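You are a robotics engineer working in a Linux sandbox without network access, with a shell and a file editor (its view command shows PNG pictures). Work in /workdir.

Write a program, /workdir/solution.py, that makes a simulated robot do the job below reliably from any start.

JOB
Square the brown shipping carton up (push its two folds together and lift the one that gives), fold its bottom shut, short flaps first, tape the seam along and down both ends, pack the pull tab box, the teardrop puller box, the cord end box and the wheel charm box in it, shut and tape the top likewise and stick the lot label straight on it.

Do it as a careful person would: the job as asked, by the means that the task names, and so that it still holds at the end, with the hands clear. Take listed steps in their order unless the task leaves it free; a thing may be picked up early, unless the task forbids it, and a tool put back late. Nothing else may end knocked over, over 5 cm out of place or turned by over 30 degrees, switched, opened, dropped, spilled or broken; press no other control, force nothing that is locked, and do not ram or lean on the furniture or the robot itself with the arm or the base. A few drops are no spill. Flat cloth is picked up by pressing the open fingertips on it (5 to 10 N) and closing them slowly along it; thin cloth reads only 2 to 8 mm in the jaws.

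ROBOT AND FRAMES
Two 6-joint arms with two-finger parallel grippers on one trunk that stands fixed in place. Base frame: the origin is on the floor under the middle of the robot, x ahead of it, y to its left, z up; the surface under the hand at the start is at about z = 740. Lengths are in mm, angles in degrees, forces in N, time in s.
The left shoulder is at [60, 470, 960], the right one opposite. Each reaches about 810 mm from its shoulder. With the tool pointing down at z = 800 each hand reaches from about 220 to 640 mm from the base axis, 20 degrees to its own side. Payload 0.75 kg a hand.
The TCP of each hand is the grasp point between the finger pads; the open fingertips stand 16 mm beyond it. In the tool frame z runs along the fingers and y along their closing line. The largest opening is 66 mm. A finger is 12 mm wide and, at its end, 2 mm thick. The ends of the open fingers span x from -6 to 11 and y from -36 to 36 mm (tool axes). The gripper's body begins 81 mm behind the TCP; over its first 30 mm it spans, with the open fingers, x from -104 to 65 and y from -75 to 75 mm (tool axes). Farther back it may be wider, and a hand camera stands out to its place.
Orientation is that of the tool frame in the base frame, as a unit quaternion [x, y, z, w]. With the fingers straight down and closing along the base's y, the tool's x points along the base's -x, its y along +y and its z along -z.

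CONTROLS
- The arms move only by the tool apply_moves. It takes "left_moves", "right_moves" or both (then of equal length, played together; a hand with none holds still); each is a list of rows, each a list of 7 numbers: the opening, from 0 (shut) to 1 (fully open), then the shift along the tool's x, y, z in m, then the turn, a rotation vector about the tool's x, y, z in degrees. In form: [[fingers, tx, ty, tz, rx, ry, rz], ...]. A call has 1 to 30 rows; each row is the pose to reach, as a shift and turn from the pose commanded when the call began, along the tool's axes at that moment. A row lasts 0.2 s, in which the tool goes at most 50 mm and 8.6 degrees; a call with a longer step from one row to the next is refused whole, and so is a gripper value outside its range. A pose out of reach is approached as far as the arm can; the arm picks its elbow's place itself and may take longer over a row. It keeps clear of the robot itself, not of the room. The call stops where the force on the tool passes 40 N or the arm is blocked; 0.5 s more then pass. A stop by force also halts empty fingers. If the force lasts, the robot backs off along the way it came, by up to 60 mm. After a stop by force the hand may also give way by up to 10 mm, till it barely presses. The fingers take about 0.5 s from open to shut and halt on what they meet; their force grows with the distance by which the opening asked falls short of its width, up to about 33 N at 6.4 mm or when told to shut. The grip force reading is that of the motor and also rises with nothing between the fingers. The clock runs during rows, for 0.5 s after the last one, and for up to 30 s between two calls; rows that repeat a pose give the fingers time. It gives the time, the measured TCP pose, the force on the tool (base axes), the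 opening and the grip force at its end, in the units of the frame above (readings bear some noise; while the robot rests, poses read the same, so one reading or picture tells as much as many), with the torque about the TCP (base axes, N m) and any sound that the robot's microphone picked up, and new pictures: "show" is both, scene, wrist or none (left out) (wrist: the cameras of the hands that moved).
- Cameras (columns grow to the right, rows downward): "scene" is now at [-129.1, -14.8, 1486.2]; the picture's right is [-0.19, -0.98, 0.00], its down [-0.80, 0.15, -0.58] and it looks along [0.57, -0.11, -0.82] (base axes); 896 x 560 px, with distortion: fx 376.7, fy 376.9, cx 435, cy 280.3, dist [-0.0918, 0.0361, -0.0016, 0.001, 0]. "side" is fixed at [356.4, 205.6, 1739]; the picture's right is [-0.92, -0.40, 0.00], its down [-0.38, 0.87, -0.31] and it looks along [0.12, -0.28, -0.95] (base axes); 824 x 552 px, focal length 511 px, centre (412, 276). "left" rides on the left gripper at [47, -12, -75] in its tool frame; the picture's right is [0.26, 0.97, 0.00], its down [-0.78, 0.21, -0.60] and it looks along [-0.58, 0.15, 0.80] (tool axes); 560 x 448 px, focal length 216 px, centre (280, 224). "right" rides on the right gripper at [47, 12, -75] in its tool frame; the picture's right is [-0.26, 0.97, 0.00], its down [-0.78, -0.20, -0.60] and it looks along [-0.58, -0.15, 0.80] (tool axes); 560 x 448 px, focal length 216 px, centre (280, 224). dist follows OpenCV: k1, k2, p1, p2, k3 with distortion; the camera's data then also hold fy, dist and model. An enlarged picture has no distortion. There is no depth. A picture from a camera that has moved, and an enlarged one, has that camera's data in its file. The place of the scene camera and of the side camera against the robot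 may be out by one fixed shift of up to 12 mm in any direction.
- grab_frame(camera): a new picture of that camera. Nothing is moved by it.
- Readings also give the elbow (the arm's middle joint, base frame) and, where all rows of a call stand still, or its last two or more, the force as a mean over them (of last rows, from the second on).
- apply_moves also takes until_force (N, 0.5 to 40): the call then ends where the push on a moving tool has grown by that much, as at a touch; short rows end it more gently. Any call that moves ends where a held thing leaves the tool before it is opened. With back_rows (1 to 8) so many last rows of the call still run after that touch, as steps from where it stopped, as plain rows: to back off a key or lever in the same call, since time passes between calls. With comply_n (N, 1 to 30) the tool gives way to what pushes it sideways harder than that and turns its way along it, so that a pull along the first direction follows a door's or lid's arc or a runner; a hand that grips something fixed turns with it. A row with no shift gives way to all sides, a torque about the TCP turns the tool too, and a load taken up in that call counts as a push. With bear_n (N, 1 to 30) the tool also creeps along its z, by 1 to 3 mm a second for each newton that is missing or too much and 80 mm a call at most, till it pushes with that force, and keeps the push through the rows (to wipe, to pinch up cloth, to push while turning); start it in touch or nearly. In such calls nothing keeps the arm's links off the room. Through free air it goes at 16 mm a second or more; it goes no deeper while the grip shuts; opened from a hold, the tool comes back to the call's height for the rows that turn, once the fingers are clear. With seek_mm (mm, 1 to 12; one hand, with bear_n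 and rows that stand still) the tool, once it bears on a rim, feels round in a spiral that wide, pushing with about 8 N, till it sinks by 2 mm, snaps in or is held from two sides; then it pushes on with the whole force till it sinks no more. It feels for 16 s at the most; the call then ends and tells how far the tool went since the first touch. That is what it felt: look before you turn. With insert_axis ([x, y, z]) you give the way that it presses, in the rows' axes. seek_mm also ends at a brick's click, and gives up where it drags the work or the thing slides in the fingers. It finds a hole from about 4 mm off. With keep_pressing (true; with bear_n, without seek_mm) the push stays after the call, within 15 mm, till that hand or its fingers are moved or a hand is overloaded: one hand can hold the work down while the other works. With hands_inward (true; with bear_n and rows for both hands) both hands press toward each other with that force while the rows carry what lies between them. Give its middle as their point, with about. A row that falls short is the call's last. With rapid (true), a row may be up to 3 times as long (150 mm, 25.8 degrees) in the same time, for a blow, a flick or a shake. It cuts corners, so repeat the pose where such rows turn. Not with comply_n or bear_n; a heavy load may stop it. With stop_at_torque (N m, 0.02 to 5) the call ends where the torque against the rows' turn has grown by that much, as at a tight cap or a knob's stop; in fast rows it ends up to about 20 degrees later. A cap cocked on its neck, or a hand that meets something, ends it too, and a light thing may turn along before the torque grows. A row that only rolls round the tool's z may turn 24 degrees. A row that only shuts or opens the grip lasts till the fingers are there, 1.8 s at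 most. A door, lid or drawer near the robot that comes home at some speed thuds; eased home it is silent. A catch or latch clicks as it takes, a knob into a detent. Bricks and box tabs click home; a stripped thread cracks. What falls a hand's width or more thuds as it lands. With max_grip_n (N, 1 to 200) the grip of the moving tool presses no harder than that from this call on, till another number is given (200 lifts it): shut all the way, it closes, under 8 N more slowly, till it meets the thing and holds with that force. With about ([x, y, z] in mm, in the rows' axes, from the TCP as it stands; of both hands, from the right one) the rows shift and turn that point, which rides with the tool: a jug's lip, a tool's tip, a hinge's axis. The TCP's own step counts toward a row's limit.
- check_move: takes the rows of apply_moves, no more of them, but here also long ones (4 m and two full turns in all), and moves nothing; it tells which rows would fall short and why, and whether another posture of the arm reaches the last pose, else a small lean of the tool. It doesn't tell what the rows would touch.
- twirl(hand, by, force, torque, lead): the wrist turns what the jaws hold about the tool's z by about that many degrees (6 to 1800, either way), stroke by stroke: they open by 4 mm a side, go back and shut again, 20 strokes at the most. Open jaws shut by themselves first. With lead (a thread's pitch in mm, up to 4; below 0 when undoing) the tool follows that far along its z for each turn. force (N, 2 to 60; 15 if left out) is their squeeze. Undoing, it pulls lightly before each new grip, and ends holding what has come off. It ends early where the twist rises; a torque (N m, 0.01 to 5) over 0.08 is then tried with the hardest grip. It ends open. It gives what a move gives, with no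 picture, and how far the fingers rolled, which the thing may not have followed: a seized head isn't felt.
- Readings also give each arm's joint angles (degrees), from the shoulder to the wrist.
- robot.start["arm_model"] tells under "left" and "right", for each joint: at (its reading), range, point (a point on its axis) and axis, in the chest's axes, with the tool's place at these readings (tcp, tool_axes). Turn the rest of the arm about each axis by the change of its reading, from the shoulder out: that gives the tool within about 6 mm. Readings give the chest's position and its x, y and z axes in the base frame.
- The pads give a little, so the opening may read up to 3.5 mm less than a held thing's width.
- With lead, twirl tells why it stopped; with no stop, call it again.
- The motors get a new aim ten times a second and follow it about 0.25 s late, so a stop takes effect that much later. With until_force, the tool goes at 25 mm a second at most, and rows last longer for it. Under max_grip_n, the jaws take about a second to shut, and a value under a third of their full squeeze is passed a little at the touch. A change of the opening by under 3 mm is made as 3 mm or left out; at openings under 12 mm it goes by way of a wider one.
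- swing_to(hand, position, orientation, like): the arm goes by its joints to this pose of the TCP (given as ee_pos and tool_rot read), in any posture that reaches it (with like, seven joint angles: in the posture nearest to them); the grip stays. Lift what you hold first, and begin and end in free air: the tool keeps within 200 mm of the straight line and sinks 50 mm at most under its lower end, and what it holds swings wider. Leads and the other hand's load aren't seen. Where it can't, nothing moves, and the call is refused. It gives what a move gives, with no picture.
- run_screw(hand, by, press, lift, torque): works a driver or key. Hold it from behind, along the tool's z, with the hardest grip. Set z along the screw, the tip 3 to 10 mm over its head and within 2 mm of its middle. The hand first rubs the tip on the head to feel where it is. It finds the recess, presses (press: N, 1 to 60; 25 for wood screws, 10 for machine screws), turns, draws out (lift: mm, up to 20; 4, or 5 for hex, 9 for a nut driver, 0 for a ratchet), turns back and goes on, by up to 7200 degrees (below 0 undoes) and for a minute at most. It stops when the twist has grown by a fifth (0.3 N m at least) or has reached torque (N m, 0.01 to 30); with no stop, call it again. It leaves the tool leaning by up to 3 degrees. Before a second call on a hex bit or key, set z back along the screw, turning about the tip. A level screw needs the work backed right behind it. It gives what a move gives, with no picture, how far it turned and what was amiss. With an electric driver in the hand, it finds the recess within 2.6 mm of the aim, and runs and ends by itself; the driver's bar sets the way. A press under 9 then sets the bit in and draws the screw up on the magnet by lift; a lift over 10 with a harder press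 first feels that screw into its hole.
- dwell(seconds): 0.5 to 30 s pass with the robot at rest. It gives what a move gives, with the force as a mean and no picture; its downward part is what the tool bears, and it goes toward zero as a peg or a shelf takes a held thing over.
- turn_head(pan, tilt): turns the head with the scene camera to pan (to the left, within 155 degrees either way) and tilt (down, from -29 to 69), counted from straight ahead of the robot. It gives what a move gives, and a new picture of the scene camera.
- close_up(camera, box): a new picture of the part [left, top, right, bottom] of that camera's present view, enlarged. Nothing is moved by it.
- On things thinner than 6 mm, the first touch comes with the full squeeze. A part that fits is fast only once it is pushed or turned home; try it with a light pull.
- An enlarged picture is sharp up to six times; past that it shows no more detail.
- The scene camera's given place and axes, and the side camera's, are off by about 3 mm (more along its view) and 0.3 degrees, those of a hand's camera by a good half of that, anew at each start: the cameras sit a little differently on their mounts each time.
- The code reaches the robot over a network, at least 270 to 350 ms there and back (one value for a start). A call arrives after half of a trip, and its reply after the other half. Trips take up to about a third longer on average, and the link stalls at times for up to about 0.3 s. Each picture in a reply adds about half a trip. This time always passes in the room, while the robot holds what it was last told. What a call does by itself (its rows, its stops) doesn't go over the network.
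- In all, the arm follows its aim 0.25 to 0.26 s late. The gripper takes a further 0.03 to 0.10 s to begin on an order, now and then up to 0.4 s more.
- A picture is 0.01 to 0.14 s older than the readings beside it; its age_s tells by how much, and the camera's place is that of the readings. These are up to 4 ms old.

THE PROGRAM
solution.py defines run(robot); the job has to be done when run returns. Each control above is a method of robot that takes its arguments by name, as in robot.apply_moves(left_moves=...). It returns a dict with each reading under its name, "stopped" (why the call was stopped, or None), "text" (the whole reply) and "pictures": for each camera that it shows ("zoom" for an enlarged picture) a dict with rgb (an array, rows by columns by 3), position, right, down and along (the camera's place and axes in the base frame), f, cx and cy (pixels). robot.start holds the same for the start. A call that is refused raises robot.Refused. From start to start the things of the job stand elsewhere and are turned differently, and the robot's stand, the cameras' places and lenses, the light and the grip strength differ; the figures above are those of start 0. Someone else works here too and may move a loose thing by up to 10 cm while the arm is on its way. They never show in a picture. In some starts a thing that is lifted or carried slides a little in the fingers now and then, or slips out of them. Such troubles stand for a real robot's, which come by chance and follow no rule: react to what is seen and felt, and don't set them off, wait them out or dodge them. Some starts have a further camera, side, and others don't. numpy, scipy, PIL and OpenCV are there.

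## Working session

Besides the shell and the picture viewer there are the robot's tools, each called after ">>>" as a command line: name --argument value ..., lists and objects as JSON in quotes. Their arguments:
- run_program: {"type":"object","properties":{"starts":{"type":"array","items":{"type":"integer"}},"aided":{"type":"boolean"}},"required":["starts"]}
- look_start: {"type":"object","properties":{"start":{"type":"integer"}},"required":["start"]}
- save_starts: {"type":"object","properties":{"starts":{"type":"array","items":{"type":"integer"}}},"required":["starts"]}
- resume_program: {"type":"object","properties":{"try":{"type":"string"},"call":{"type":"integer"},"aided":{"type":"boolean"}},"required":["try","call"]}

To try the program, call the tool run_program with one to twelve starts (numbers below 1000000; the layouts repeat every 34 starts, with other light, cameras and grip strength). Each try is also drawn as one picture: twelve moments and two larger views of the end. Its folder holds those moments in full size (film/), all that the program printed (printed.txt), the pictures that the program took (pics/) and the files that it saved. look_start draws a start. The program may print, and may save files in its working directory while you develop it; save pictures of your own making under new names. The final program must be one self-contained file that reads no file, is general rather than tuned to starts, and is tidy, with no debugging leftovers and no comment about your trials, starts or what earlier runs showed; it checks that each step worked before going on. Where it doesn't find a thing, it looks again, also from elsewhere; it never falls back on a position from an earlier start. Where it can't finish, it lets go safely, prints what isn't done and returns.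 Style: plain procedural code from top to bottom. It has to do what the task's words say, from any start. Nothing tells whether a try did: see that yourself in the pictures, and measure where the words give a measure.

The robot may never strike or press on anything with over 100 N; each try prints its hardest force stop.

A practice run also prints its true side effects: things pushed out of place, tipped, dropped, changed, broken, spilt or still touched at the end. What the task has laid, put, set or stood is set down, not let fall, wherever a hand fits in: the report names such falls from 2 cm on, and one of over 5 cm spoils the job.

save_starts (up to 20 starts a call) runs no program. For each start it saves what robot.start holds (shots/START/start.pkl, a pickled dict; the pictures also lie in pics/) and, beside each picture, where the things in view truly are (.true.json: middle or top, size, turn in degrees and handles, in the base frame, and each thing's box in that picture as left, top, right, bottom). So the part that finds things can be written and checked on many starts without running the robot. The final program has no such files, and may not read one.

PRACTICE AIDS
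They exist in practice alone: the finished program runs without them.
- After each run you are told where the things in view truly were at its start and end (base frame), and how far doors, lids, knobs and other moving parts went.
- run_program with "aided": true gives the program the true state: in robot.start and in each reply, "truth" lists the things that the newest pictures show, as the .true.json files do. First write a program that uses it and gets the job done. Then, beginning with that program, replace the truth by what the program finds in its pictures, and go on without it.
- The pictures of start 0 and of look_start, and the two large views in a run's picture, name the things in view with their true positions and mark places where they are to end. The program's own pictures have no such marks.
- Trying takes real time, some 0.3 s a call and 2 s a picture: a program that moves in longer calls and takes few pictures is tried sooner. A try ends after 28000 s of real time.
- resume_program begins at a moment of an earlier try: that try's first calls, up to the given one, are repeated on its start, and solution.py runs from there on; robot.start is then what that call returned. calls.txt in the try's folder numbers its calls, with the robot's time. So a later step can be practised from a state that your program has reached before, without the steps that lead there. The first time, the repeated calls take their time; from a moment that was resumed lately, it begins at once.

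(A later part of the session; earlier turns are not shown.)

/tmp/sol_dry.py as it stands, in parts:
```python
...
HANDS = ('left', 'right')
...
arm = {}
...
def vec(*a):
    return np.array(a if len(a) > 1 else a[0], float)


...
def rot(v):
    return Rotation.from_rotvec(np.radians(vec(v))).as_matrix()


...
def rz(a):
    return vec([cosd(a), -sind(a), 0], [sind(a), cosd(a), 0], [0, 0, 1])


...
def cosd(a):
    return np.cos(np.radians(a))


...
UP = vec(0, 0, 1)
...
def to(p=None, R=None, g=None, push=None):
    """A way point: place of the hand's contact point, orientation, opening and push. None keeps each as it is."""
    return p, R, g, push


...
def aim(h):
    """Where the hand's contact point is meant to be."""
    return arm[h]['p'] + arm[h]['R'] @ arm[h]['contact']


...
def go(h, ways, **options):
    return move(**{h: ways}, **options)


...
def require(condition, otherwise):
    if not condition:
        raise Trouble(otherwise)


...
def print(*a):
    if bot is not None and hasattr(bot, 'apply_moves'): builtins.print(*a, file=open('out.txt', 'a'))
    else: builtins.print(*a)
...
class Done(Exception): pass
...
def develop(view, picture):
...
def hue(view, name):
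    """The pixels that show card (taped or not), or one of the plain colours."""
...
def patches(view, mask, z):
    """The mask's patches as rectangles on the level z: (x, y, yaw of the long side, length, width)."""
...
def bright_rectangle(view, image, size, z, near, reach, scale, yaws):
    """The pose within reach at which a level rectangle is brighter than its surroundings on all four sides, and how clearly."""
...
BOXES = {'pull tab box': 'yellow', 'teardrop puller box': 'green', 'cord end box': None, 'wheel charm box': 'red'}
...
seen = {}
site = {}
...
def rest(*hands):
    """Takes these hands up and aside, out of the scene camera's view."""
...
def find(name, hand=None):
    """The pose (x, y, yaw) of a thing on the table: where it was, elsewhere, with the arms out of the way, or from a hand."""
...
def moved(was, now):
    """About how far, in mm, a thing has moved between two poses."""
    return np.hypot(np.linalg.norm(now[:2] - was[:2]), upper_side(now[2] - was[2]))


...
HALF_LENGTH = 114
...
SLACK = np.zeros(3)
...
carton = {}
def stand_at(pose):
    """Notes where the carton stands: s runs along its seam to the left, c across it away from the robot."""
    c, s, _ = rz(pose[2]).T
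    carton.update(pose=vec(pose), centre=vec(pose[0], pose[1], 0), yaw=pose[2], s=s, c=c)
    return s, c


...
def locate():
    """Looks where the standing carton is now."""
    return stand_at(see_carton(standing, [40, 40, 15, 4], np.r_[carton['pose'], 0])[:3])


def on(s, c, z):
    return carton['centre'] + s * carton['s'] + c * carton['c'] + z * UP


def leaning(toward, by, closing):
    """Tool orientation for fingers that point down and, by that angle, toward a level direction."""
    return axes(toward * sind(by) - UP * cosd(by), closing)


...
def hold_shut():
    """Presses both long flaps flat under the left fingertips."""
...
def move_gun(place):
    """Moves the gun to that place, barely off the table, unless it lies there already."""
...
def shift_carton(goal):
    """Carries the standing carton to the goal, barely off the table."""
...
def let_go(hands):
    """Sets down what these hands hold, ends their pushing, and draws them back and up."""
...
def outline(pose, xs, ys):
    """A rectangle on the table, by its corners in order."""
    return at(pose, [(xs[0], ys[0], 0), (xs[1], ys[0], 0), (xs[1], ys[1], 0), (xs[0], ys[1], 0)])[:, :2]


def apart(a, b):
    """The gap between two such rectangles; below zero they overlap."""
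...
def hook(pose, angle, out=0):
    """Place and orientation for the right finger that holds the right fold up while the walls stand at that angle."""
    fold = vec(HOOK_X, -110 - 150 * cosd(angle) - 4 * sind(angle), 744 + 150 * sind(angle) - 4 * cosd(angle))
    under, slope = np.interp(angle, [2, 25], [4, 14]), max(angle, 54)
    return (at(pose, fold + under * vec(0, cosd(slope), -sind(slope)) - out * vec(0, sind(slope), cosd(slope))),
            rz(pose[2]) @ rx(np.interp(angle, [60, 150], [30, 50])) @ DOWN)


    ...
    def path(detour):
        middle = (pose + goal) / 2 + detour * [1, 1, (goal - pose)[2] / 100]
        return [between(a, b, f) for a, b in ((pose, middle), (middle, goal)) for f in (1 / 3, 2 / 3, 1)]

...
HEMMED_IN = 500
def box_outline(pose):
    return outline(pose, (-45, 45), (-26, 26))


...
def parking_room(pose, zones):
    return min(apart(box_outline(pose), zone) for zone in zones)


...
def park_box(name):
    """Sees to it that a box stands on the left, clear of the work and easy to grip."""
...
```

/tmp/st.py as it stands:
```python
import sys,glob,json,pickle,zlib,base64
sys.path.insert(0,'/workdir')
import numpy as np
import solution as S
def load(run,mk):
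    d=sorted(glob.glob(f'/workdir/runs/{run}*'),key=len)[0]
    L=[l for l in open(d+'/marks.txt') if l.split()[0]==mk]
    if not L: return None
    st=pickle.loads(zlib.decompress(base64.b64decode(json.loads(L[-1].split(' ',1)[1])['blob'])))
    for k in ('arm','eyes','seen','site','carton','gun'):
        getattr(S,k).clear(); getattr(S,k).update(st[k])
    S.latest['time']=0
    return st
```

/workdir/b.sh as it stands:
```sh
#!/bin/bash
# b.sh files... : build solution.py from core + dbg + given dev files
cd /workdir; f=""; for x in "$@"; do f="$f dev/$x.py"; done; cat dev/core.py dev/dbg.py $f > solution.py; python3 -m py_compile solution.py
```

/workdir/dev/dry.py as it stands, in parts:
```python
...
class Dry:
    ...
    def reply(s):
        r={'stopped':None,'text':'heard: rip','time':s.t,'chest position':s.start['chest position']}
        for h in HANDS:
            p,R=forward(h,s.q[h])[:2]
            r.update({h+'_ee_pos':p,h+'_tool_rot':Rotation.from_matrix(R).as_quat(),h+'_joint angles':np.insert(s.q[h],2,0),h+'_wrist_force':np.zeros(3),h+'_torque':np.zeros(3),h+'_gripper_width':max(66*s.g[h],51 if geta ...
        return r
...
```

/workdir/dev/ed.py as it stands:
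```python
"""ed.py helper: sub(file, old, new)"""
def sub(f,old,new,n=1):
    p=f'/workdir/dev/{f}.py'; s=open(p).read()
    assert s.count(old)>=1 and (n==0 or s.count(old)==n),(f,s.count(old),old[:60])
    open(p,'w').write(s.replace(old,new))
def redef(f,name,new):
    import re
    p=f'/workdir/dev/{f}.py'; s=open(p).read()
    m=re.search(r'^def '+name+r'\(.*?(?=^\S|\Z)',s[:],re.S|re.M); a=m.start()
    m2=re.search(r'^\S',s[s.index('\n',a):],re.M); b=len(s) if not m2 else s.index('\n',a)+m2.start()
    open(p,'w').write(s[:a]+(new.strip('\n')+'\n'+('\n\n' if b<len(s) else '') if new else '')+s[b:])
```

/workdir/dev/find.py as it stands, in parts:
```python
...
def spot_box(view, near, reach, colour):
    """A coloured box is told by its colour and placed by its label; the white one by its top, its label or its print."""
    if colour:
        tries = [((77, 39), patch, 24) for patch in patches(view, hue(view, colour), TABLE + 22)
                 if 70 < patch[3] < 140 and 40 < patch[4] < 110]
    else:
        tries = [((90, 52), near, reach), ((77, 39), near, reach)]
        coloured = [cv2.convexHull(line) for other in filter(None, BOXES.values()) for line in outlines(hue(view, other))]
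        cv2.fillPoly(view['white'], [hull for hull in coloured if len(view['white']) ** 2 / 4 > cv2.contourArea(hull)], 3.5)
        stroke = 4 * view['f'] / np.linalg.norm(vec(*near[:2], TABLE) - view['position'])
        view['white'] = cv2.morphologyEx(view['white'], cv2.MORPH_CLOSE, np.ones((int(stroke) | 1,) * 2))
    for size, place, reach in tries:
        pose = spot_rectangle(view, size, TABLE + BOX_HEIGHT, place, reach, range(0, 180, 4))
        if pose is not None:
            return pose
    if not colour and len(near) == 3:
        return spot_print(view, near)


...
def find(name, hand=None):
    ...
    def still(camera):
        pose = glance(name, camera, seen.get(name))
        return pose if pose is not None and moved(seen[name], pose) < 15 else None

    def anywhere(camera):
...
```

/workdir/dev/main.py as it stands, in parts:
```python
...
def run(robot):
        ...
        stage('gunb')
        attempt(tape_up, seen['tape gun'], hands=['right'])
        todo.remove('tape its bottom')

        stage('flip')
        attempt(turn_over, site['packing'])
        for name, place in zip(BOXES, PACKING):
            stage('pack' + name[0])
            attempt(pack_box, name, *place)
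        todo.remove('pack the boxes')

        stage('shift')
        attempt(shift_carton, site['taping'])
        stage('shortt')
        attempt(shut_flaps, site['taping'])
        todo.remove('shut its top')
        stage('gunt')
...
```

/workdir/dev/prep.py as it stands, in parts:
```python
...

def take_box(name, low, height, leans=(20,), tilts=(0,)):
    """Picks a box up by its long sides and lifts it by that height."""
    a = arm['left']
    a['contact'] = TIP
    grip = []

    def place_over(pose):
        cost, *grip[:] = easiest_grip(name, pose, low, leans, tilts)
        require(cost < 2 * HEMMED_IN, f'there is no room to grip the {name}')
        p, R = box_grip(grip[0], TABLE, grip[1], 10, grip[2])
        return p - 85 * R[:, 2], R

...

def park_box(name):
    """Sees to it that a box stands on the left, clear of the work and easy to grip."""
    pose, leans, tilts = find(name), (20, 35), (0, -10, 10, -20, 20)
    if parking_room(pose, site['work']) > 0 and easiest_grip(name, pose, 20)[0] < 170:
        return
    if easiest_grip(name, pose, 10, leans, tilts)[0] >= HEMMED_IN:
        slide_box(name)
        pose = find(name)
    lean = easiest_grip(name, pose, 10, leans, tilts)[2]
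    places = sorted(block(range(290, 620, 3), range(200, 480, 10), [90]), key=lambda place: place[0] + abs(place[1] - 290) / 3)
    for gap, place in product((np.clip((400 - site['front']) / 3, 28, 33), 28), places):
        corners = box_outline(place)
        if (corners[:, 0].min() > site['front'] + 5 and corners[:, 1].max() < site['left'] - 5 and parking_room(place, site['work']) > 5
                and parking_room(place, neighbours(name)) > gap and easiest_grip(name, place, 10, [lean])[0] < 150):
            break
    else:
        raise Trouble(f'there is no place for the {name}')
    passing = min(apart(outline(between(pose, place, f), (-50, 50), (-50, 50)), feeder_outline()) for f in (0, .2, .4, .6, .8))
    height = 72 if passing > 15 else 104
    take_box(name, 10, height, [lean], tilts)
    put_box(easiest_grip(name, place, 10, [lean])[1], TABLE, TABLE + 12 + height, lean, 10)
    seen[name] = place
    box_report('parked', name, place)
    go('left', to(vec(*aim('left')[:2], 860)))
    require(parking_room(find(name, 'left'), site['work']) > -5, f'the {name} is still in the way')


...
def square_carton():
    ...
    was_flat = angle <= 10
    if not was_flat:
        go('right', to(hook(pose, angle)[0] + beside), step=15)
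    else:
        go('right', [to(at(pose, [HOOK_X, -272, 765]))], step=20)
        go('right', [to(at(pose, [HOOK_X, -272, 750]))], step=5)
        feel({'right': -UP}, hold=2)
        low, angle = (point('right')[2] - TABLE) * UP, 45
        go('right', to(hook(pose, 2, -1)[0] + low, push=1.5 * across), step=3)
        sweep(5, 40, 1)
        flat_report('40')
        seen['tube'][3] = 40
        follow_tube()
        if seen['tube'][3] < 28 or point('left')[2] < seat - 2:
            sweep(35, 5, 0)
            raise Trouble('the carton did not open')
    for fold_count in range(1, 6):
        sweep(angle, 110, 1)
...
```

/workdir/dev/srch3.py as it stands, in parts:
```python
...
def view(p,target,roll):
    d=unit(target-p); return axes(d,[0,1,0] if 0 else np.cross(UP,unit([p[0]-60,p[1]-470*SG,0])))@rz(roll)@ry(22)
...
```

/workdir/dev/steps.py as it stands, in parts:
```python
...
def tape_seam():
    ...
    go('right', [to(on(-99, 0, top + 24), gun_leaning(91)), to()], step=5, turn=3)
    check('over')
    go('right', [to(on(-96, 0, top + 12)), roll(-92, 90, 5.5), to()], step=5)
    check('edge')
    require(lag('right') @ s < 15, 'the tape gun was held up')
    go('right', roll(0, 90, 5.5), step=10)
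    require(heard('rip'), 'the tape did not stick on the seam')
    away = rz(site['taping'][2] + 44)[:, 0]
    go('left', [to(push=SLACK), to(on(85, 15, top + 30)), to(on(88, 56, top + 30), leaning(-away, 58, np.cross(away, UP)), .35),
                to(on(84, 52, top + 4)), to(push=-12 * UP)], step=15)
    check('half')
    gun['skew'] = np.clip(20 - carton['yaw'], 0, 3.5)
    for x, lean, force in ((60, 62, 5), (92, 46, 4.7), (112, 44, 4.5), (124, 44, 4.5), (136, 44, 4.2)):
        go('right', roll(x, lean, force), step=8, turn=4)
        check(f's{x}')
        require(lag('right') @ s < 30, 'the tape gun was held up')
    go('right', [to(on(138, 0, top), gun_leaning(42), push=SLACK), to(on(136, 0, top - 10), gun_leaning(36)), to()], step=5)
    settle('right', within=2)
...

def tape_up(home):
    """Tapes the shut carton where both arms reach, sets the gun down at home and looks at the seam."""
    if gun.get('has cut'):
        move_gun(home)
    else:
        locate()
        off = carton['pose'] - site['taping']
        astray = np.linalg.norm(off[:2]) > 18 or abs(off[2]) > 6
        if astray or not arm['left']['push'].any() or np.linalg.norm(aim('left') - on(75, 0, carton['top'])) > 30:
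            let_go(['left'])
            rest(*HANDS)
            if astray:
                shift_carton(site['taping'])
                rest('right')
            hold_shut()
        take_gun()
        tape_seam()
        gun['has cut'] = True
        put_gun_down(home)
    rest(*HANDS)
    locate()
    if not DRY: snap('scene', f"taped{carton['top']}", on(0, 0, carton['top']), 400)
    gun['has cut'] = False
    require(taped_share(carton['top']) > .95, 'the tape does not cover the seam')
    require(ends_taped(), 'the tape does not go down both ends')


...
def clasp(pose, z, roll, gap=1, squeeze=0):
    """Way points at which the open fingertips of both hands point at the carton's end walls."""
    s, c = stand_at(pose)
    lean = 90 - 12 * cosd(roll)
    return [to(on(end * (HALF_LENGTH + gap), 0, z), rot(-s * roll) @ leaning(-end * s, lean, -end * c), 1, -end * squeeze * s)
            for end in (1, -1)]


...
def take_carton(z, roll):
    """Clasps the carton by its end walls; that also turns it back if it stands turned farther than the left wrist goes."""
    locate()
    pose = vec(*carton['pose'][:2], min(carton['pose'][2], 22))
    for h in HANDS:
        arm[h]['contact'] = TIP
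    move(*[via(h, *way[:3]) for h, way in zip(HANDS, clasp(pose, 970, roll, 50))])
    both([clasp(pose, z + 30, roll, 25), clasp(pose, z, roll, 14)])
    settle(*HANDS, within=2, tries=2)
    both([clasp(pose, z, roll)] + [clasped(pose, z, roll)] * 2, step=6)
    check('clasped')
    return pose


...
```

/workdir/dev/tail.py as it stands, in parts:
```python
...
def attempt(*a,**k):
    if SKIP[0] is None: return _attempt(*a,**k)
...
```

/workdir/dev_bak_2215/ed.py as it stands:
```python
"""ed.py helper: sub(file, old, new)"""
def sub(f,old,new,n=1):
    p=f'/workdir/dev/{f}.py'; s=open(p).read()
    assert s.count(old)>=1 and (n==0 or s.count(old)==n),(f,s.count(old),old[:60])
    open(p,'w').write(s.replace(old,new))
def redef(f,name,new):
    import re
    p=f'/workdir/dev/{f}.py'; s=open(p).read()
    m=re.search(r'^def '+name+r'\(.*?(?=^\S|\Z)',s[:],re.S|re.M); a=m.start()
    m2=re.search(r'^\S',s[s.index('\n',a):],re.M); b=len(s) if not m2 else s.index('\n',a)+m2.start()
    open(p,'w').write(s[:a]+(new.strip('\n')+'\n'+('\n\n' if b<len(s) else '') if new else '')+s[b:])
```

View /workdir/v/a.png

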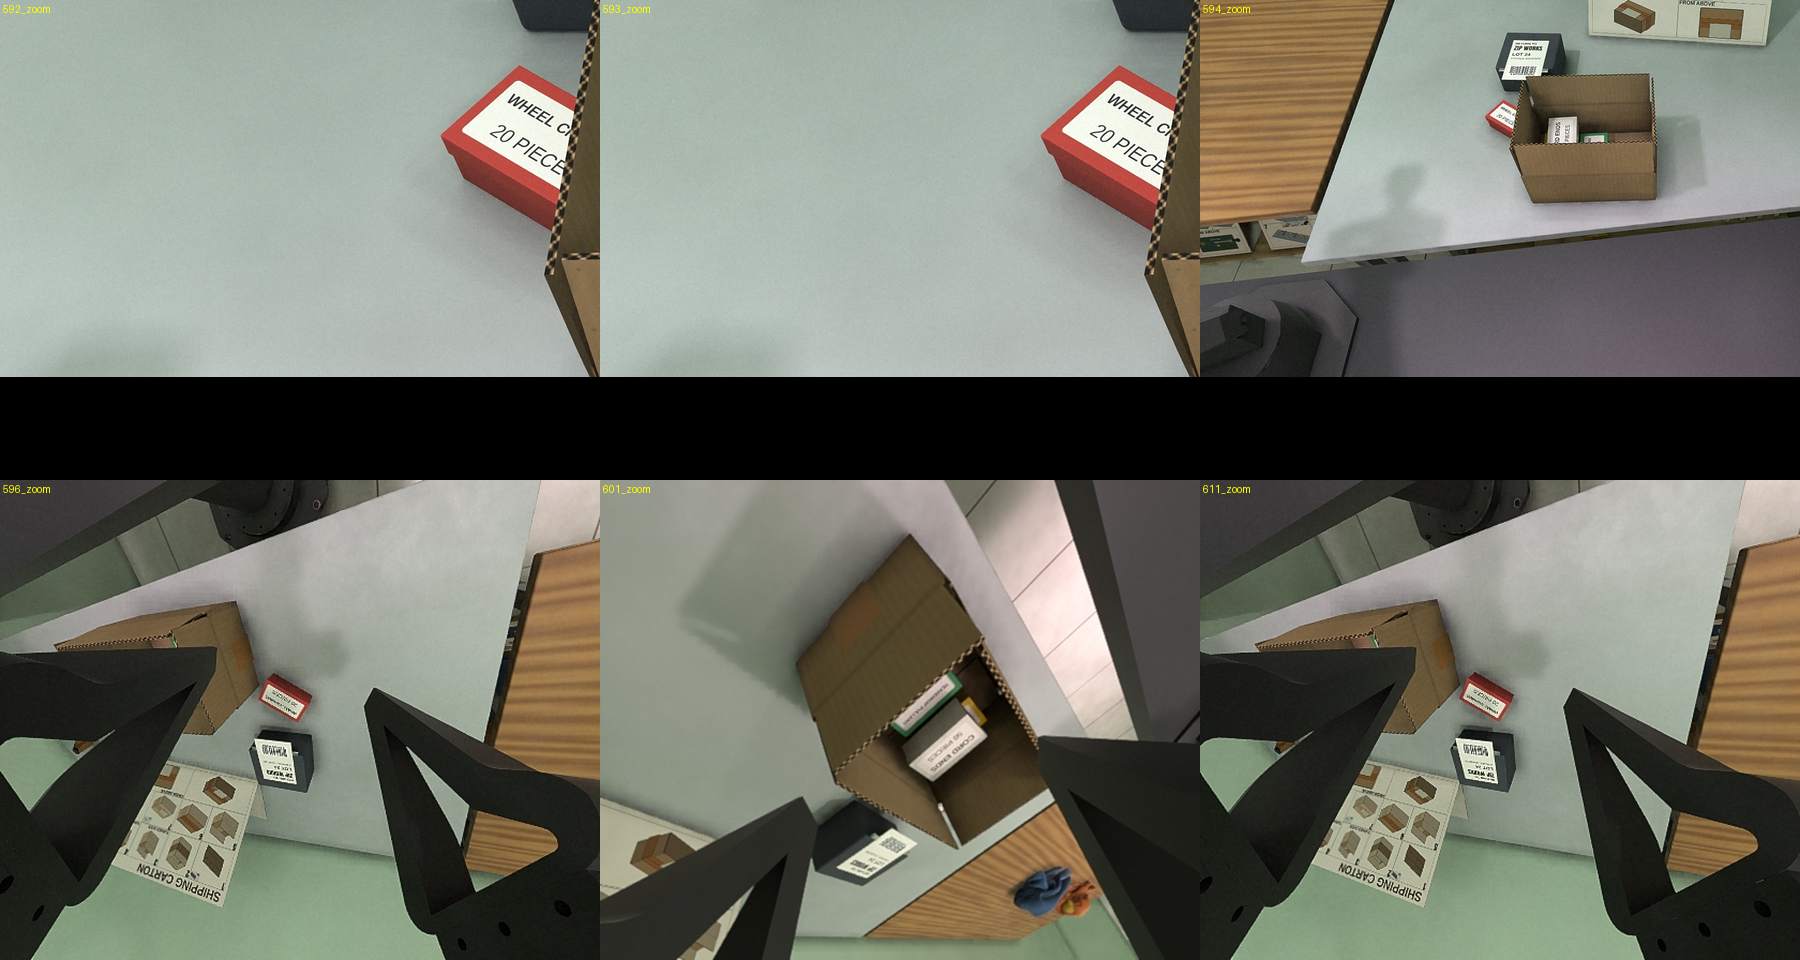

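```bash
cd /workdir; cat > /tmp/a2.py <<'E'
import sys; sys.path.insert(0,'/tmp'); sys.path.insert(0,'/workdir')
from st import *
import numpy as np, cv2, json
np.set_printoptions(precision=2,suppress=True)
load('105_start92','packw')
for n in (594,596,611):
    j=json.load(open(f'runs/105_start92/pics/{n}_zoom.json')); j['rgb']=cv2.imread(f'runs/105_start92/pics/{n}_zoom.png')[...,::-1]
    v=S.develop(dict(position=S.vec(j['position']),axes=np.column_stack([j[k] for k in('right','down','along')])),j)
    print(n,j['rgb'].shape)
    for p in S.patches(v,S.hue(v,'red'),762):
        print(p, S.bright_rectangle(v,v['white'],(77,39),774,p,24,2,range(0,180,4)))
print(S.seen, S.carton['pose'], S.site['front'], S.site['left'])
E
python3 /tmp/a2.py; grep -E "^(97[0-9]|98[0-3]) " runs/105_start92/log.txt | cut -c1-200; grep -i "wheel" runs/105_start92/out.txt | cut -c1-200
```

```text
594 (563, 896, 3)
[470.15 233.66  46.25  79.22  18.04] (array([478.32, 206.44,  56.  ]), np.float64(0.5978095978498459))
596 (448, 560, 3)
[465.89 239.93  46.95  88.72  27.91] (array([482.62, 225.5 ,  44.  ]), np.float64(0.8996284405390421))
611 (448, 560, 3)
[466.65 239.91  46.15  89.29  27.81] (array([483.37, 225.48,  44.  ]), np.float64(0.8961985806624094))
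{'flat carton': array([ 490.32, -127.46,  -18.79]), 'label': array([598.04, 174.3 ,  -8.  ]), 'wheel charm box': array([469.55, 302.41,  53.  ]), 'tape gun': array([ 444.87, -534.89,    1.17]), 'tube': array([ 496.51, -132.41,  -18.44,   92.41])} [370.27  46.59  -4.86] 237 520
972 pack_box:1565 take_box:1954 hover:909 l [461 291 830] e[2.5 1.4 0.1] r[0 -0 0] F[2 -1 6] w65.9 q[34 26 100 -25 56 102]
976 pack_box:1565 take_box:1959 l [478 318 786] e[-0.7 0.2 -1.1] r[0 -0 0] F[2 -1 4] w65.9 q[30 31 101 -27 48 101]
977 pack_box:1565 take_box:1960 settle:339 l [478 318 786] e[1.9 -2 0.5] r[-0 -0 -1] F[0 -2 -7] w65.9 q[29 31 100 -27 48 100]
978 pack_box:1565 take_box:1960 settle:339 l [478 318 786] e[0.7 0.1 1.1] r[0 -0 -0] F[11 -6 -7] w65.9 q[29 31 101 -27 49 100]
980 pack_box:1565 take_box:1960 settle:339 l [478 318 786] e[-0.2 -0.1 -0 ] r[-0 -0 0] F[11 -7 -5] w65.9 q[29 31 101 -27 48 101]
982 pack_box:1565 take_box:1965 l [461 294 840] e[0.6 -3.4 0.3] r[-0 0 -0] F[1 0 -8] w65.9 q[34 25 99 -24 57 99]
[70] search wheel charm box
[972] hover wheel [-2.5 -1.6  0.5] [-2.6  1.6  0. ]
[980] last look wheel None
[982] search wheel charm box
Trying again, as the wheel charm box was not found.
[1017] search wheel charm box
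Trying again, as the wheel charm box was not found.
[1042] search wheel charm box
TROUBLE Trouble('the wheel charm box was not found') ['run:2272', 'attempt:2301', 'attempt:1724', 'pack_box:1564', 'park_box:2024', 'find:894']
Stopped, as the wheel charm box was not found. Not done: pack the boxes, shut its top, tape its top, stick the label on.
```

```bash
cd /workdir; cp -r dev dev_bak_2330; cat > /tmp/p1.py <<'E'
import sys; sys.path.insert(0,'/workdir/dev')
from ed import *
sub('prep',"""        go('right', to(hook(pose, 2, -1)[0] + low, push=1.5 * across), step=3)
""","""        under = hook(pose, 2, -1)[0] + low
        go('right', [to(vec(*aim('right')[:2], under[2]), push=SLACK), to(), to(under, push=1.5 * across)], step=3)
""")
sub('steps',"""to(on(85, 15, top + 30)), to(on(88, 56, top + 30), leaning(-away, 58, np.cross(away, UP)), .35),
                to(on(84, 52, top + 4)), to(push=-12 * UP)]""","""to(on(78, 15, top + 30)), to(on(73, 55, top + 30), leaning(-away, 58, np.cross(away, UP)), .35),
                to(on(69, 51, top + 4)), to(push=-12 * UP)]""")
sub('steps',"""    \"\"\"Way points at which the open fingertips of both hands point at the carton's end walls.\"\"\"
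    s, c = stand_at(pose)
    lean = 90 - 12 * cosd(roll)
    return [to(on(end * (HALF_LENGTH + gap), 0, z), rot(-s * roll) @ leaning(-end * s, lean, -end * c), 1, -end * squeeze * s)
""","""    \"\"\"Way points at which the open fingertips of both hands point at the carton's end walls, as far as the left wrist turns.\"\"\"
    s, c = stand_at(pose)
    lean, turn = 90 - 12 * cosd(roll), rz(min(0, 22 - pose[2])) @ rot(-s * roll)
    return [to(on(end * (HALF_LENGTH + gap), 0, z), turn @ leaning(-end * s, lean, -end * c), 1, -end * squeeze * s)
""")
sub('steps',"""    \"\"\"Clasps the carton by its end walls; that also turns it back if it stands turned farther than the left wrist goes.\"\"\"
    locate()
    pose = vec(*carton['pose'][:2], min(carton['pose'][2], 22))
""","""    \"\"\"Clasps the carton by its end walls and gives its pose.\"\"\"
    locate()
    pose = carton['pose']
""")
sub('steps',"""        off = carton['pose'] - site['taping']
        astray = np.linalg.norm(off[:2]) > 18 or abs(off[2]) > 6
        if astray or not arm['left']['push'].any() or np.linalg.norm(aim('left') - on(75, 0, carton['top'])) > 30:
            let_go(['left'])
            rest(*HANDS)
            if astray:
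                shift_carton(site['taping'])
                rest('right')
            hold_shut()
""","""        if astray(6) or not arm['left']['push'].any() or np.linalg.norm(aim('left') - on(75, 0, carton['top'])) > 30:
            let_go(['left'])
            rest(*HANDS)
            for _ in range(3):
                if astray(4.5):
                    move_gun(home)
                    shift_carton(site['taping'])
            rest('right')
            hold_shut()
""")
sub('steps','''def tape_up(home):
''','''def astray(turn):
    """Tells whether the carton stands too far from the place for taping, or turned against it by more than that."""
    off = carton['pose'] - site['taping']
    return np.linalg.norm(off[:2]) > 18 or abs(off[2]) > turn


def tape_up(home):
''')
sub('find',"""                 if 70 < patch[3] < 140 and 40 < patch[4] < 110]""","""                 if 70 < patch[3] < 140 and (15 if view['camera'] in arm else 40) < patch[4] < 110]""")
sub('find',"""        return pose if pose is not None and moved(seen[name], pose) < 15 else None
""","""        return pose if pose is not None and moved(seen[name], pose) < (45 if camera in arm and BOXES.get(name) else 15) else None
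""")
sub('prep','''def take_box(name, low, height, leans=(20,), tilts=(0,)):
''','''def crowds_carton(pose):
    """Tells whether a box has come so near the standing carton that the hand would strike that."""
    return (bool(carton) and parking_room(pose, site['work']) < 0
            and apart(box_outline(pose), outline(carton['pose'], (-78, 78), (-114, 114))) < 75)


def take_box(name, low, height, leans=(20,), tilts=(0,)):
''')
sub('prep',"""        require(cost < 2 * HEMMED_IN, f'there is no room to grip the {name}')
""","""        require(cost < 2 * HEMMED_IN and not crowds_carton(pose), f'there is no room to grip the {name}')
""")
sub('steps',"""    park_box(name)
    take_box(name, 20, 195)
""","""    if crowds_carton(find(name)):
        shift_carton(site['taping'])
        rest('right')
    park_box(name)
    if moved(carton['pose'], site['packing']) > 60:
        shift_carton(site['packing'])
        rest('right')
    take_box(name, 20, 195)
""")
sub('main',"attempt(pack_box, name, *place)","attempt(pack_box, name, *place, tries=5)")
E
python3 /tmp/p1.py && ./b.sh vision find steps prep main tail; sed -n 1,60p dev/dbg.py | cut -c1-220; cat dev/tail.py | cut -c1-220
```

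```text
# ---- debugging aids
import builtins, json
from PIL import Image
np.set_printoptions(precision=1, suppress=True, linewidth=200)
T = {}
MEM = {}; WARN=[0]
def print(*a):
    if bot is not None and hasattr(bot, 'apply_moves'): builtins.print(*a, file=open('out.txt', 'a'))
    else: builtins.print(*a)
def rep(h, tag='', J=0):
    a = arm[h]
    print(f"{tag} t={latest['time']:.0f} {h[0]} aim {aim(h)} err {point(h)-aim(h)} rot {rotvec(a['facing']@a['R'].T)} F {a['force']} w {a['width']}" + (f" J {a['angles']}" if J else ''))
def dproj(c, P):
    d = np.atleast_2d(vec(P)) - c['position']; x = d@c['right']/(d@c['along']); y = d@c['down']/(d@c['along'])
    if c.get('dist') is not None:
        k1, k2, p1, p2, k3 = c['dist']; r2 = x*x+y*y; k = 1+r2*(k1+r2*(k2+r2*k3))
        x, y = x*k+2*p1*x*y+p2*(r2+2*x*x), y*k+p1*(r2+2*y*y)+2*p2*x*y
    return np.column_stack([c['cx']+c['f']*x, c['cy']+c.get('fy', c['f'])*y])
def dsave(p, name):
    Image.fromarray(p['rgb']).save(name+'.png')
    json.dump({k: (np.asarray(v).tolist()) for k, v in p.items() if k != 'rgb'}, open(name+'.json', 'w'))
def snap(cam, name, P=None, size=300):
    c = p = bot.grab_frame(camera=cam)['pictures'][cam]
    if P is not None:
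        u, v = dproj(c, P)[0]; H, W = c['rgb'].shape[:2]; hw = min(W/2, c['f']*size/2/np.linalg.norm(vec(P)-c['position'])); hh = hw*H/W
        u = np.clip(u, hw, W-hw); v = np.clip(v, hh, H-hh)
        p = bot.close_up(camera=cam, box=[int(u-hw), int(v-hh), int(u+hw), int(v+hh)])['pictures']['zoom']
    dsave(p, name); return p
def tru(*names, cams=('scene', 'side')):
    T.clear()
    for c in cams:
        if c=='side' and not MEM.get('side'): continue
        for t in bot.grab_frame(camera=c).get('truth') or []: T[t['name'].replace('brown shipping carton', 'C')] = t
    for n, t in T.items():
        if any(k in n for k in names): print('   ', n, {k: v for k, v in t.items() if k in ('centre', 'top', 'yaw', 'tilt', 'now', 'foot_top_z')})
    return T
def angs(tag='', cams=('side',)):
    tru(cams=cams)
    print('  ', tag, ' '.join(f"{''.join(w[0] for w in n.split()[1:])}={t['now']:.0f}" for n, t in sorted(T.items()) if 'now' in t and abs(t['now']) > 1.5), '|', ' '.join(f"{n} {t.get('centre', t.get('top'))} y{t['yaw']}
def flat_truth():
    t = tru()['C inside']; C = rz(t['yaw']+90); c = vec(t['top'][0], t['top'][1], 0)+C@vec(40, 0, 0)
    return C, (lambda x, y, z: c+C@vec(x, y, z))
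import pickle, zlib, base64
SKIP=[None]
def resume(robot):
    global bot
    STATE=min(STATES,key=lambda s:abs(s['time']-robot.start['time'])); st=pickle.loads(zlib.decompress(base64.b64decode(STATE['blob'])))
    bot=robot; arm.update(st['arm']); eyes.update(st['eyes']); seen.update(st['seen']); site.update(st['site']); carton.update(st['carton']); gun.update(st['gun']); MEM.update(st['mem']); MEM['aided']='truth' in robot.st
    if carton: carton.setdefault('bent',{})
    site.setdefault('hand',HAND_BODY)
    for h in HANDS: arm[h].setdefault('stiff_to',0)
    take_readings(robot.start)
def mark(name):
    take_readings(bot.dwell(seconds=.5))
    blob=base64.b64encode(zlib.compress(pickle.dumps(dict(arm=arm,eyes=eyes,seen=seen,site=site,carton=carton,gun=gun,mem=MEM)))).decode()
    open('marks.txt', 'a').write(name+' '+json.dumps(dict(time=latest['time'],name=name,blob=blob))+'\n')
class Done(Exception): pass
def stage(name):


# ---- dev overrides
class Done(BaseException): pass
_attempt,_ready,_run,_park=attempt,get_ready,run,park_boxes
def attempt(*a,**k):
    if SKIP[0] is None: return _attempt(*a,**k)
def get_ready(robot):
    if 'STATES' in globals():
        resume(robot)
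        if stage('park'): park_boxes()
    else:
        MEM.update(side='side' in robot.start['pictures'], aided='truth' in robot.start); _ready(robot)
def trace(trouble):
    builtins.print('TROUBLE', str(trouble)[:90], [f'{f.name}:{f.lineno}' for f in traceback.extract_tb(trouble.__traceback__)][2:8])
    print('TROUBLE', repr(trouble), [f'{f.name}:{f.lineno}' for f in traceback.extract_tb(trouble.__traceback__)])
    if DRY: raise trouble
def run(robot):
    try: _run(robot)
    except Done: pass
```

```bash
cd /workdir; sed -n 60,99p dev/dbg.py | cut -c1-200; sed -n 113,170p dev/dbg.py | cut -c1-200; cat dev/final.py | cut -c1-200; (time python3 dev/dry.py 3 22) 2>&1 | tail -8 | cut -c1-200
```

```text
def stage(name):
    if SKIP[0] is not None:
        if SKIP[0]!=name: return False
        SKIP[0]=None
    elif name==globals().get('UNTIL'): raise Done
    else: mark(name)
    note('--',name); return True


def others(cams=('side','scene')):
    tru(cams=cams)
    for n,t in T.items():
        if not n.startswith('C ') and not n.endswith('box') and 'label' not in n and 'leaflet' not in n: print('     ',n,{k:v for k,v in t.items() if k not in('name','box')})
def gun_true(zguess):
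    """true gun pose (origin, axes) from truth"""
    g=tru()['red tape gun']; c=vec(g['centre']); d=unit(vec(g['handles'][0])-c)
    u=unit(UP-d*(UP@d)); v=np.cross(d,u); al=np.clip(cosd(g['tilt'])/u[2],-1,1)
    z=max((al*u+s*np.sqrt(1-al*al)*v for s in(1,-1)),key=lambda z:z@zguess)
    a=np.degrees(np.arctan2(-17.5,-93.7)); x=rot(-a*z)@d
    return c,np.column_stack([x,np.cross(z,x),z])
ROLLER=vec(141.5,-50.5,0)
def gun_calib():
    a=arm['right']; c,G=gun_true(-a['facing'][:,2])
    a['contact']=a['facing'].T@(c+G@ROLLER-a['at']); Q=(G@DOWN).T@a['facing']
    print('  gun roller in hand',a['contact'],'rot',rotvec(Q),'true roller',c+G@ROLLER); return Q
def carton_true():
    """centre and axes (x along length left->right wall, y front->back wall, z bottom->top) of the erected carton"""
    tru(); X=Z=None; pts=[]
    A=lambda n,k='axis': vec(T[n][k])
    print('   T',{n[2:]:(t.get('pivot'),t.get('axis'),t.get('now')) for n,t in T.items() if n.startswith('C ') and 'pivot' in t}, T.get('C'), T.get('C inside'))
def carton_pose(show=True):
    """true centre and axes of the squared carton: X toward the left wall, Y toward the back wall, Z toward its top"""
    tru(); rows=[];
    loc={'left bottom flap':(-112,0,-42),'right bottom flap':(112,0,-42),'left top flap':(-112,0,42),'right top flap':(112,0,42),'front bottom flap':(0,-76,-46),'back bottom flap':(0,77,-46),'front to
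    A=[];B=[]
    for n,l in loc.items():
        if 'C '+n in T: A.append(l); B.append(T['C '+n]['pivot'])
    for n,l in {'C':(0,-76,0),'C back wall':(0,77,0),'C left wall':(-112,0,0),'C right wall':(112,0,0)}.items():
        if n in T: A.append(l); B.append(T[n]['centre'])
    if len(A)<3 or np.linalg.matrix_rank(vec(A)-A[0],5)<2: return vec(*carton['centre'][:2],0),rz(carton['yaw']+90)

def kframe(show=True):
    """work frame of the standing carton: s along the seam (leftward), c across (away), z true height"""
    c,F=carton_pose(show); s=F[:,0]*np.sign(F[1,0]); s=unit([s[0],s[1],0]); K=np.column_stack([s,np.cross(s,UP),UP])
    return K,(lambda *v: vec(c[0],c[1],0)+K@vec(*v))
DRY=False; EXPECT=None
def expect(c,X,Z):
    global EXPECT
    EXPECT=vec(c),np.column_stack([unit(X),np.cross(unit(Z),unit(X)),unit(Z)])
AIDED=[True]
def check(tag):
    if DRY or not MEM['aided']: return
    MEM['side']=False; c,F=carton_pose(False); K=np.column_stack([carton['s'],carton['c'],UP]); sx=F[:,0]*np.sign(F[:,0]@carton['s'])
    d=K.T@(c-carton['centre']); fl=' '.join(f"{''.join(w[0] for w in n.split()[1:])}={t['now']:.0f}" for n, t in sorted(T.items()) if 'now' in t and abs(t['now']) > 1.5 and n.split()[1:]!=['back','wal
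    x=''
    if arm['right']['load']>2 and 'red tape gun' in T:
        g,G=gun_true(-arm['right']['facing'][:,2]); x=f"roller {K.T@(g+G@ROLLER-vec(c[0],c[1],0))} a {np.degrees(np.arctan2(-G[2,0],-G[:,0]@K[:,0])):.0f}"
    print(f"{tag:9s} t={latest['time']:.0f} d {d} yaw {np.degrees(np.arctan2(-sx[0],sx[1]))-carton['yaw']:.1f} tilt {np.degrees(np.arccos(np.abs(F[2]).max())):.0f} {fl} | L {K.T@(point('left')-aim('le
MARKS=()
def see():
    c,F=carton_pose(False); sx=F[:,0]*np.sign(F[1,0]); return stand_at(c,np.degrees(np.arctan2(-sx[0],sx[1])))
def note(*a): print(f"[{latest['time']:.0f}]",*[np.round(x,1) if isinstance(x,(float,np.floating)) else np.round(vec(x),1) if isinstance(x,(list,tuple)) else x for x in a])
NV=[0]
def noteview(tag,view,mask,parts,pose,share,guess=None):
    if tag=='carton' and MEM.get('aided'): tru(); view['truth']=dict(T,guess=guess,pose=pose,parts=parts)
    NV[0]+=1; name=f'{tag}{NV[0]:02d}'; note(name,pose,'share %.2f'%share); im=view['rgb'].copy(); e=rim(view,mask,parts)
    if len(e):
        for p,g in zip(e,gaps(view,e,parts)): cv2.circle(im,tuple(map(int,p)),2,(0,255,0) if abs(g)<2.5 else (255,0,255) if g>0 else (0,0,255),-1)
    Image.fromarray(im).save(name+'.png'); keepview(name,view)
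def keepview(name,view):
    import pickle; pickle.dump({**{k:view[k] for k in('camera','position','axes','f','centre')},'png':cv2.imencode('.png',view['rgb'])[1],'truth':dict(view.get('truth',{}))},open(name+'.pkl','wb'))
def flat_report(tag,goal=None):
    if DRY or not MEM['aided']: return
    tru(cams=('scene',)); t=T.get('C'); w=T['C left wall']['now'] if 'C left wall' in T else 180-T['C back wall']['now'] if 'C back wall' in T else None
    note(tag,'true',t and (t['centre'],t['yaw']+90,t.get('tilt')).__repr__(),'wall',w,'goal',goal,'L',point('left')-aim('left'),'R',point('right')-aim('right'))
def box_report(tag,name,*poses):
    if DRY or not MEM['aided']: return
    tru(cams=('left','scene')); t=T.get(name); a=arm['left']
    if not t: return note(tag,name,'unseen')
    x=[vec(*(p[:2]-t['centre'][:2]),upper_side(p[2]-t['yaw'])) for p in poses]
    if a['holds']: x+=['in hand',a['facing'].T@(vec(t['centre'])-point('left')),'tilt',t.get('tilt'),'w',a['width']]
    note(tag,name[:5],*x)
def gun_report():
    if DRY or not MEM['aided']: return
    a=arm['right']; tru(cams=('scene','right'))
    if 'red tape gun' not in T: return
    c,G=gun_true(-a['facing'][:,2]); note('  gun true roller',a['facing'].T@(c+G@ROLLER-a['at']),'rot',rotvec(a['facing'].T@G@DOWN),'seen',in_hand(ROLLER_ON_GUN,gun['slip']))
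def label_report(tag):
    if DRY or not MEM['aided']: return
    tru(cams=('scene','left')); K=np.column_stack([carton['s'],carton['c'],UP]); t=T.get('lot label')
    if t: note(tag,K.T@(vec(t['centre'])-carton['centre']),'yaw',upper_side(t['yaw']-carton['yaw']),t['tilt'],t['foot_top_z'],'w',arm['left']['width'])
import traceback
_send=send
def send(rows,*a,**o):
    w=' '.join(f'{f.name}:{f.lineno}' for f in traceback.extract_stack() if f.filename==send.__code__.co_filename and f.name not in('run','job','both','go','move','send','attempt','<module>'))
    try: return _send(rows,*a,**o)
    finally:
        if not DRY: open('log.txt','a').write(f"{latest['time']:.0f} {w} "+' | '.join(f"{h[0]} {aim(h).round()} e{point(h)-aim(h)} r{rotvec(arm[h]['facing']@arm[h]['R'].T).round()} F{arm[h]['force'].r
"""final.py: builds the tidy solution.py from the dev files"""
import ast,re,sys,builtins
HOOKS={'check','note','noteview','keepview','flat_report','box_report','gun_report','label_report','snap','stage','trace'}
src=open('/workdir/dev/head.py').read()+''.join(open(f'/workdir/dev/{n}.py').read() for n in ('core','vision','find','prep','steps','main'))
lines=src.split('\n'); drop=set()
for n in ast.walk(ast.parse(src)):
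    hook=isinstance(n,ast.Expr) and isinstance(n.value,ast.Call) and getattr(n.value.func,'id','') in HOOKS
    dry=isinstance(n,ast.If) and any(getattr(x,'id','')=='DRY' for x in ast.walk(n.test))
    if hook or dry: drop|=set(range(n.lineno-1,n.end_lineno))
out='\n'.join(l for i,l in enumerate(lines) if i not in drop and not l.endswith('# dbg'))
tree=ast.parse(out)
top={n.name for n in tree.body if isinstance(n,(ast.FunctionDef,ast.ClassDef))}|{x.id for n in tree.body if isinstance(n,ast.Assign) for t in n.targets for x in ast.walk(t) if isinstance(x,ast.Name)}|
loads={x.id for x in ast.walk(tree) if isinstance(x,ast.Name) and isinstance(x.ctx,ast.Load)}
print('unused globals',top-loads-{'run'})
for f in tree.body:
    if isinstance(f,ast.FunctionDef):
        st={x.id for x in ast.walk(f) if isinstance(x,ast.Name) and isinstance(x.ctx,ast.Store)}|{x.arg for x in ast.walk(f) if isinstance(x,ast.arg)}|{x.name for x in ast.walk(f) if isinstance(x,(ast
        ld={x.id for x in ast.walk(f) if isinstance(x,ast.Name) and isinstance(x.ctx,ast.Load)}
        if st-ld-{'_',None,'bot'}: print(' unused in',f.name,st-ld-{'_',None})
        if ld-st-top-set(dir(builtins)): print(' UNDEFINED in',f.name,ld-st-top-set(dir(builtins)))
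        if (st&top)-{'bot'}: print(' shadows in',f.name,st&top)
print(out.count('\n'),'lines; longest',max(map(len,out.split('\n'))))
open(sys.argv[1] if len(sys.argv)>1 else '/workdir/solution.py','w').write(out)
L label_carton:1681 lay_label:1641 l [345. -64. 966.] [ 59.  22. 100. 133.  13. -47.] pitch 13
L label_carton:1681 lay_label:1645 l [319. -74. 928.] [ 62.  26. 104. 158.  17. -72.] pitch 13
== layout 22
L tape_up:1445 tape_seam:1381 r [ 428. -225.  782.] [  36.   17.  144. -165.   81.   -2.] fore 168

real	0m29.948s
user	0m29.985s
sys	0m0.088s
```

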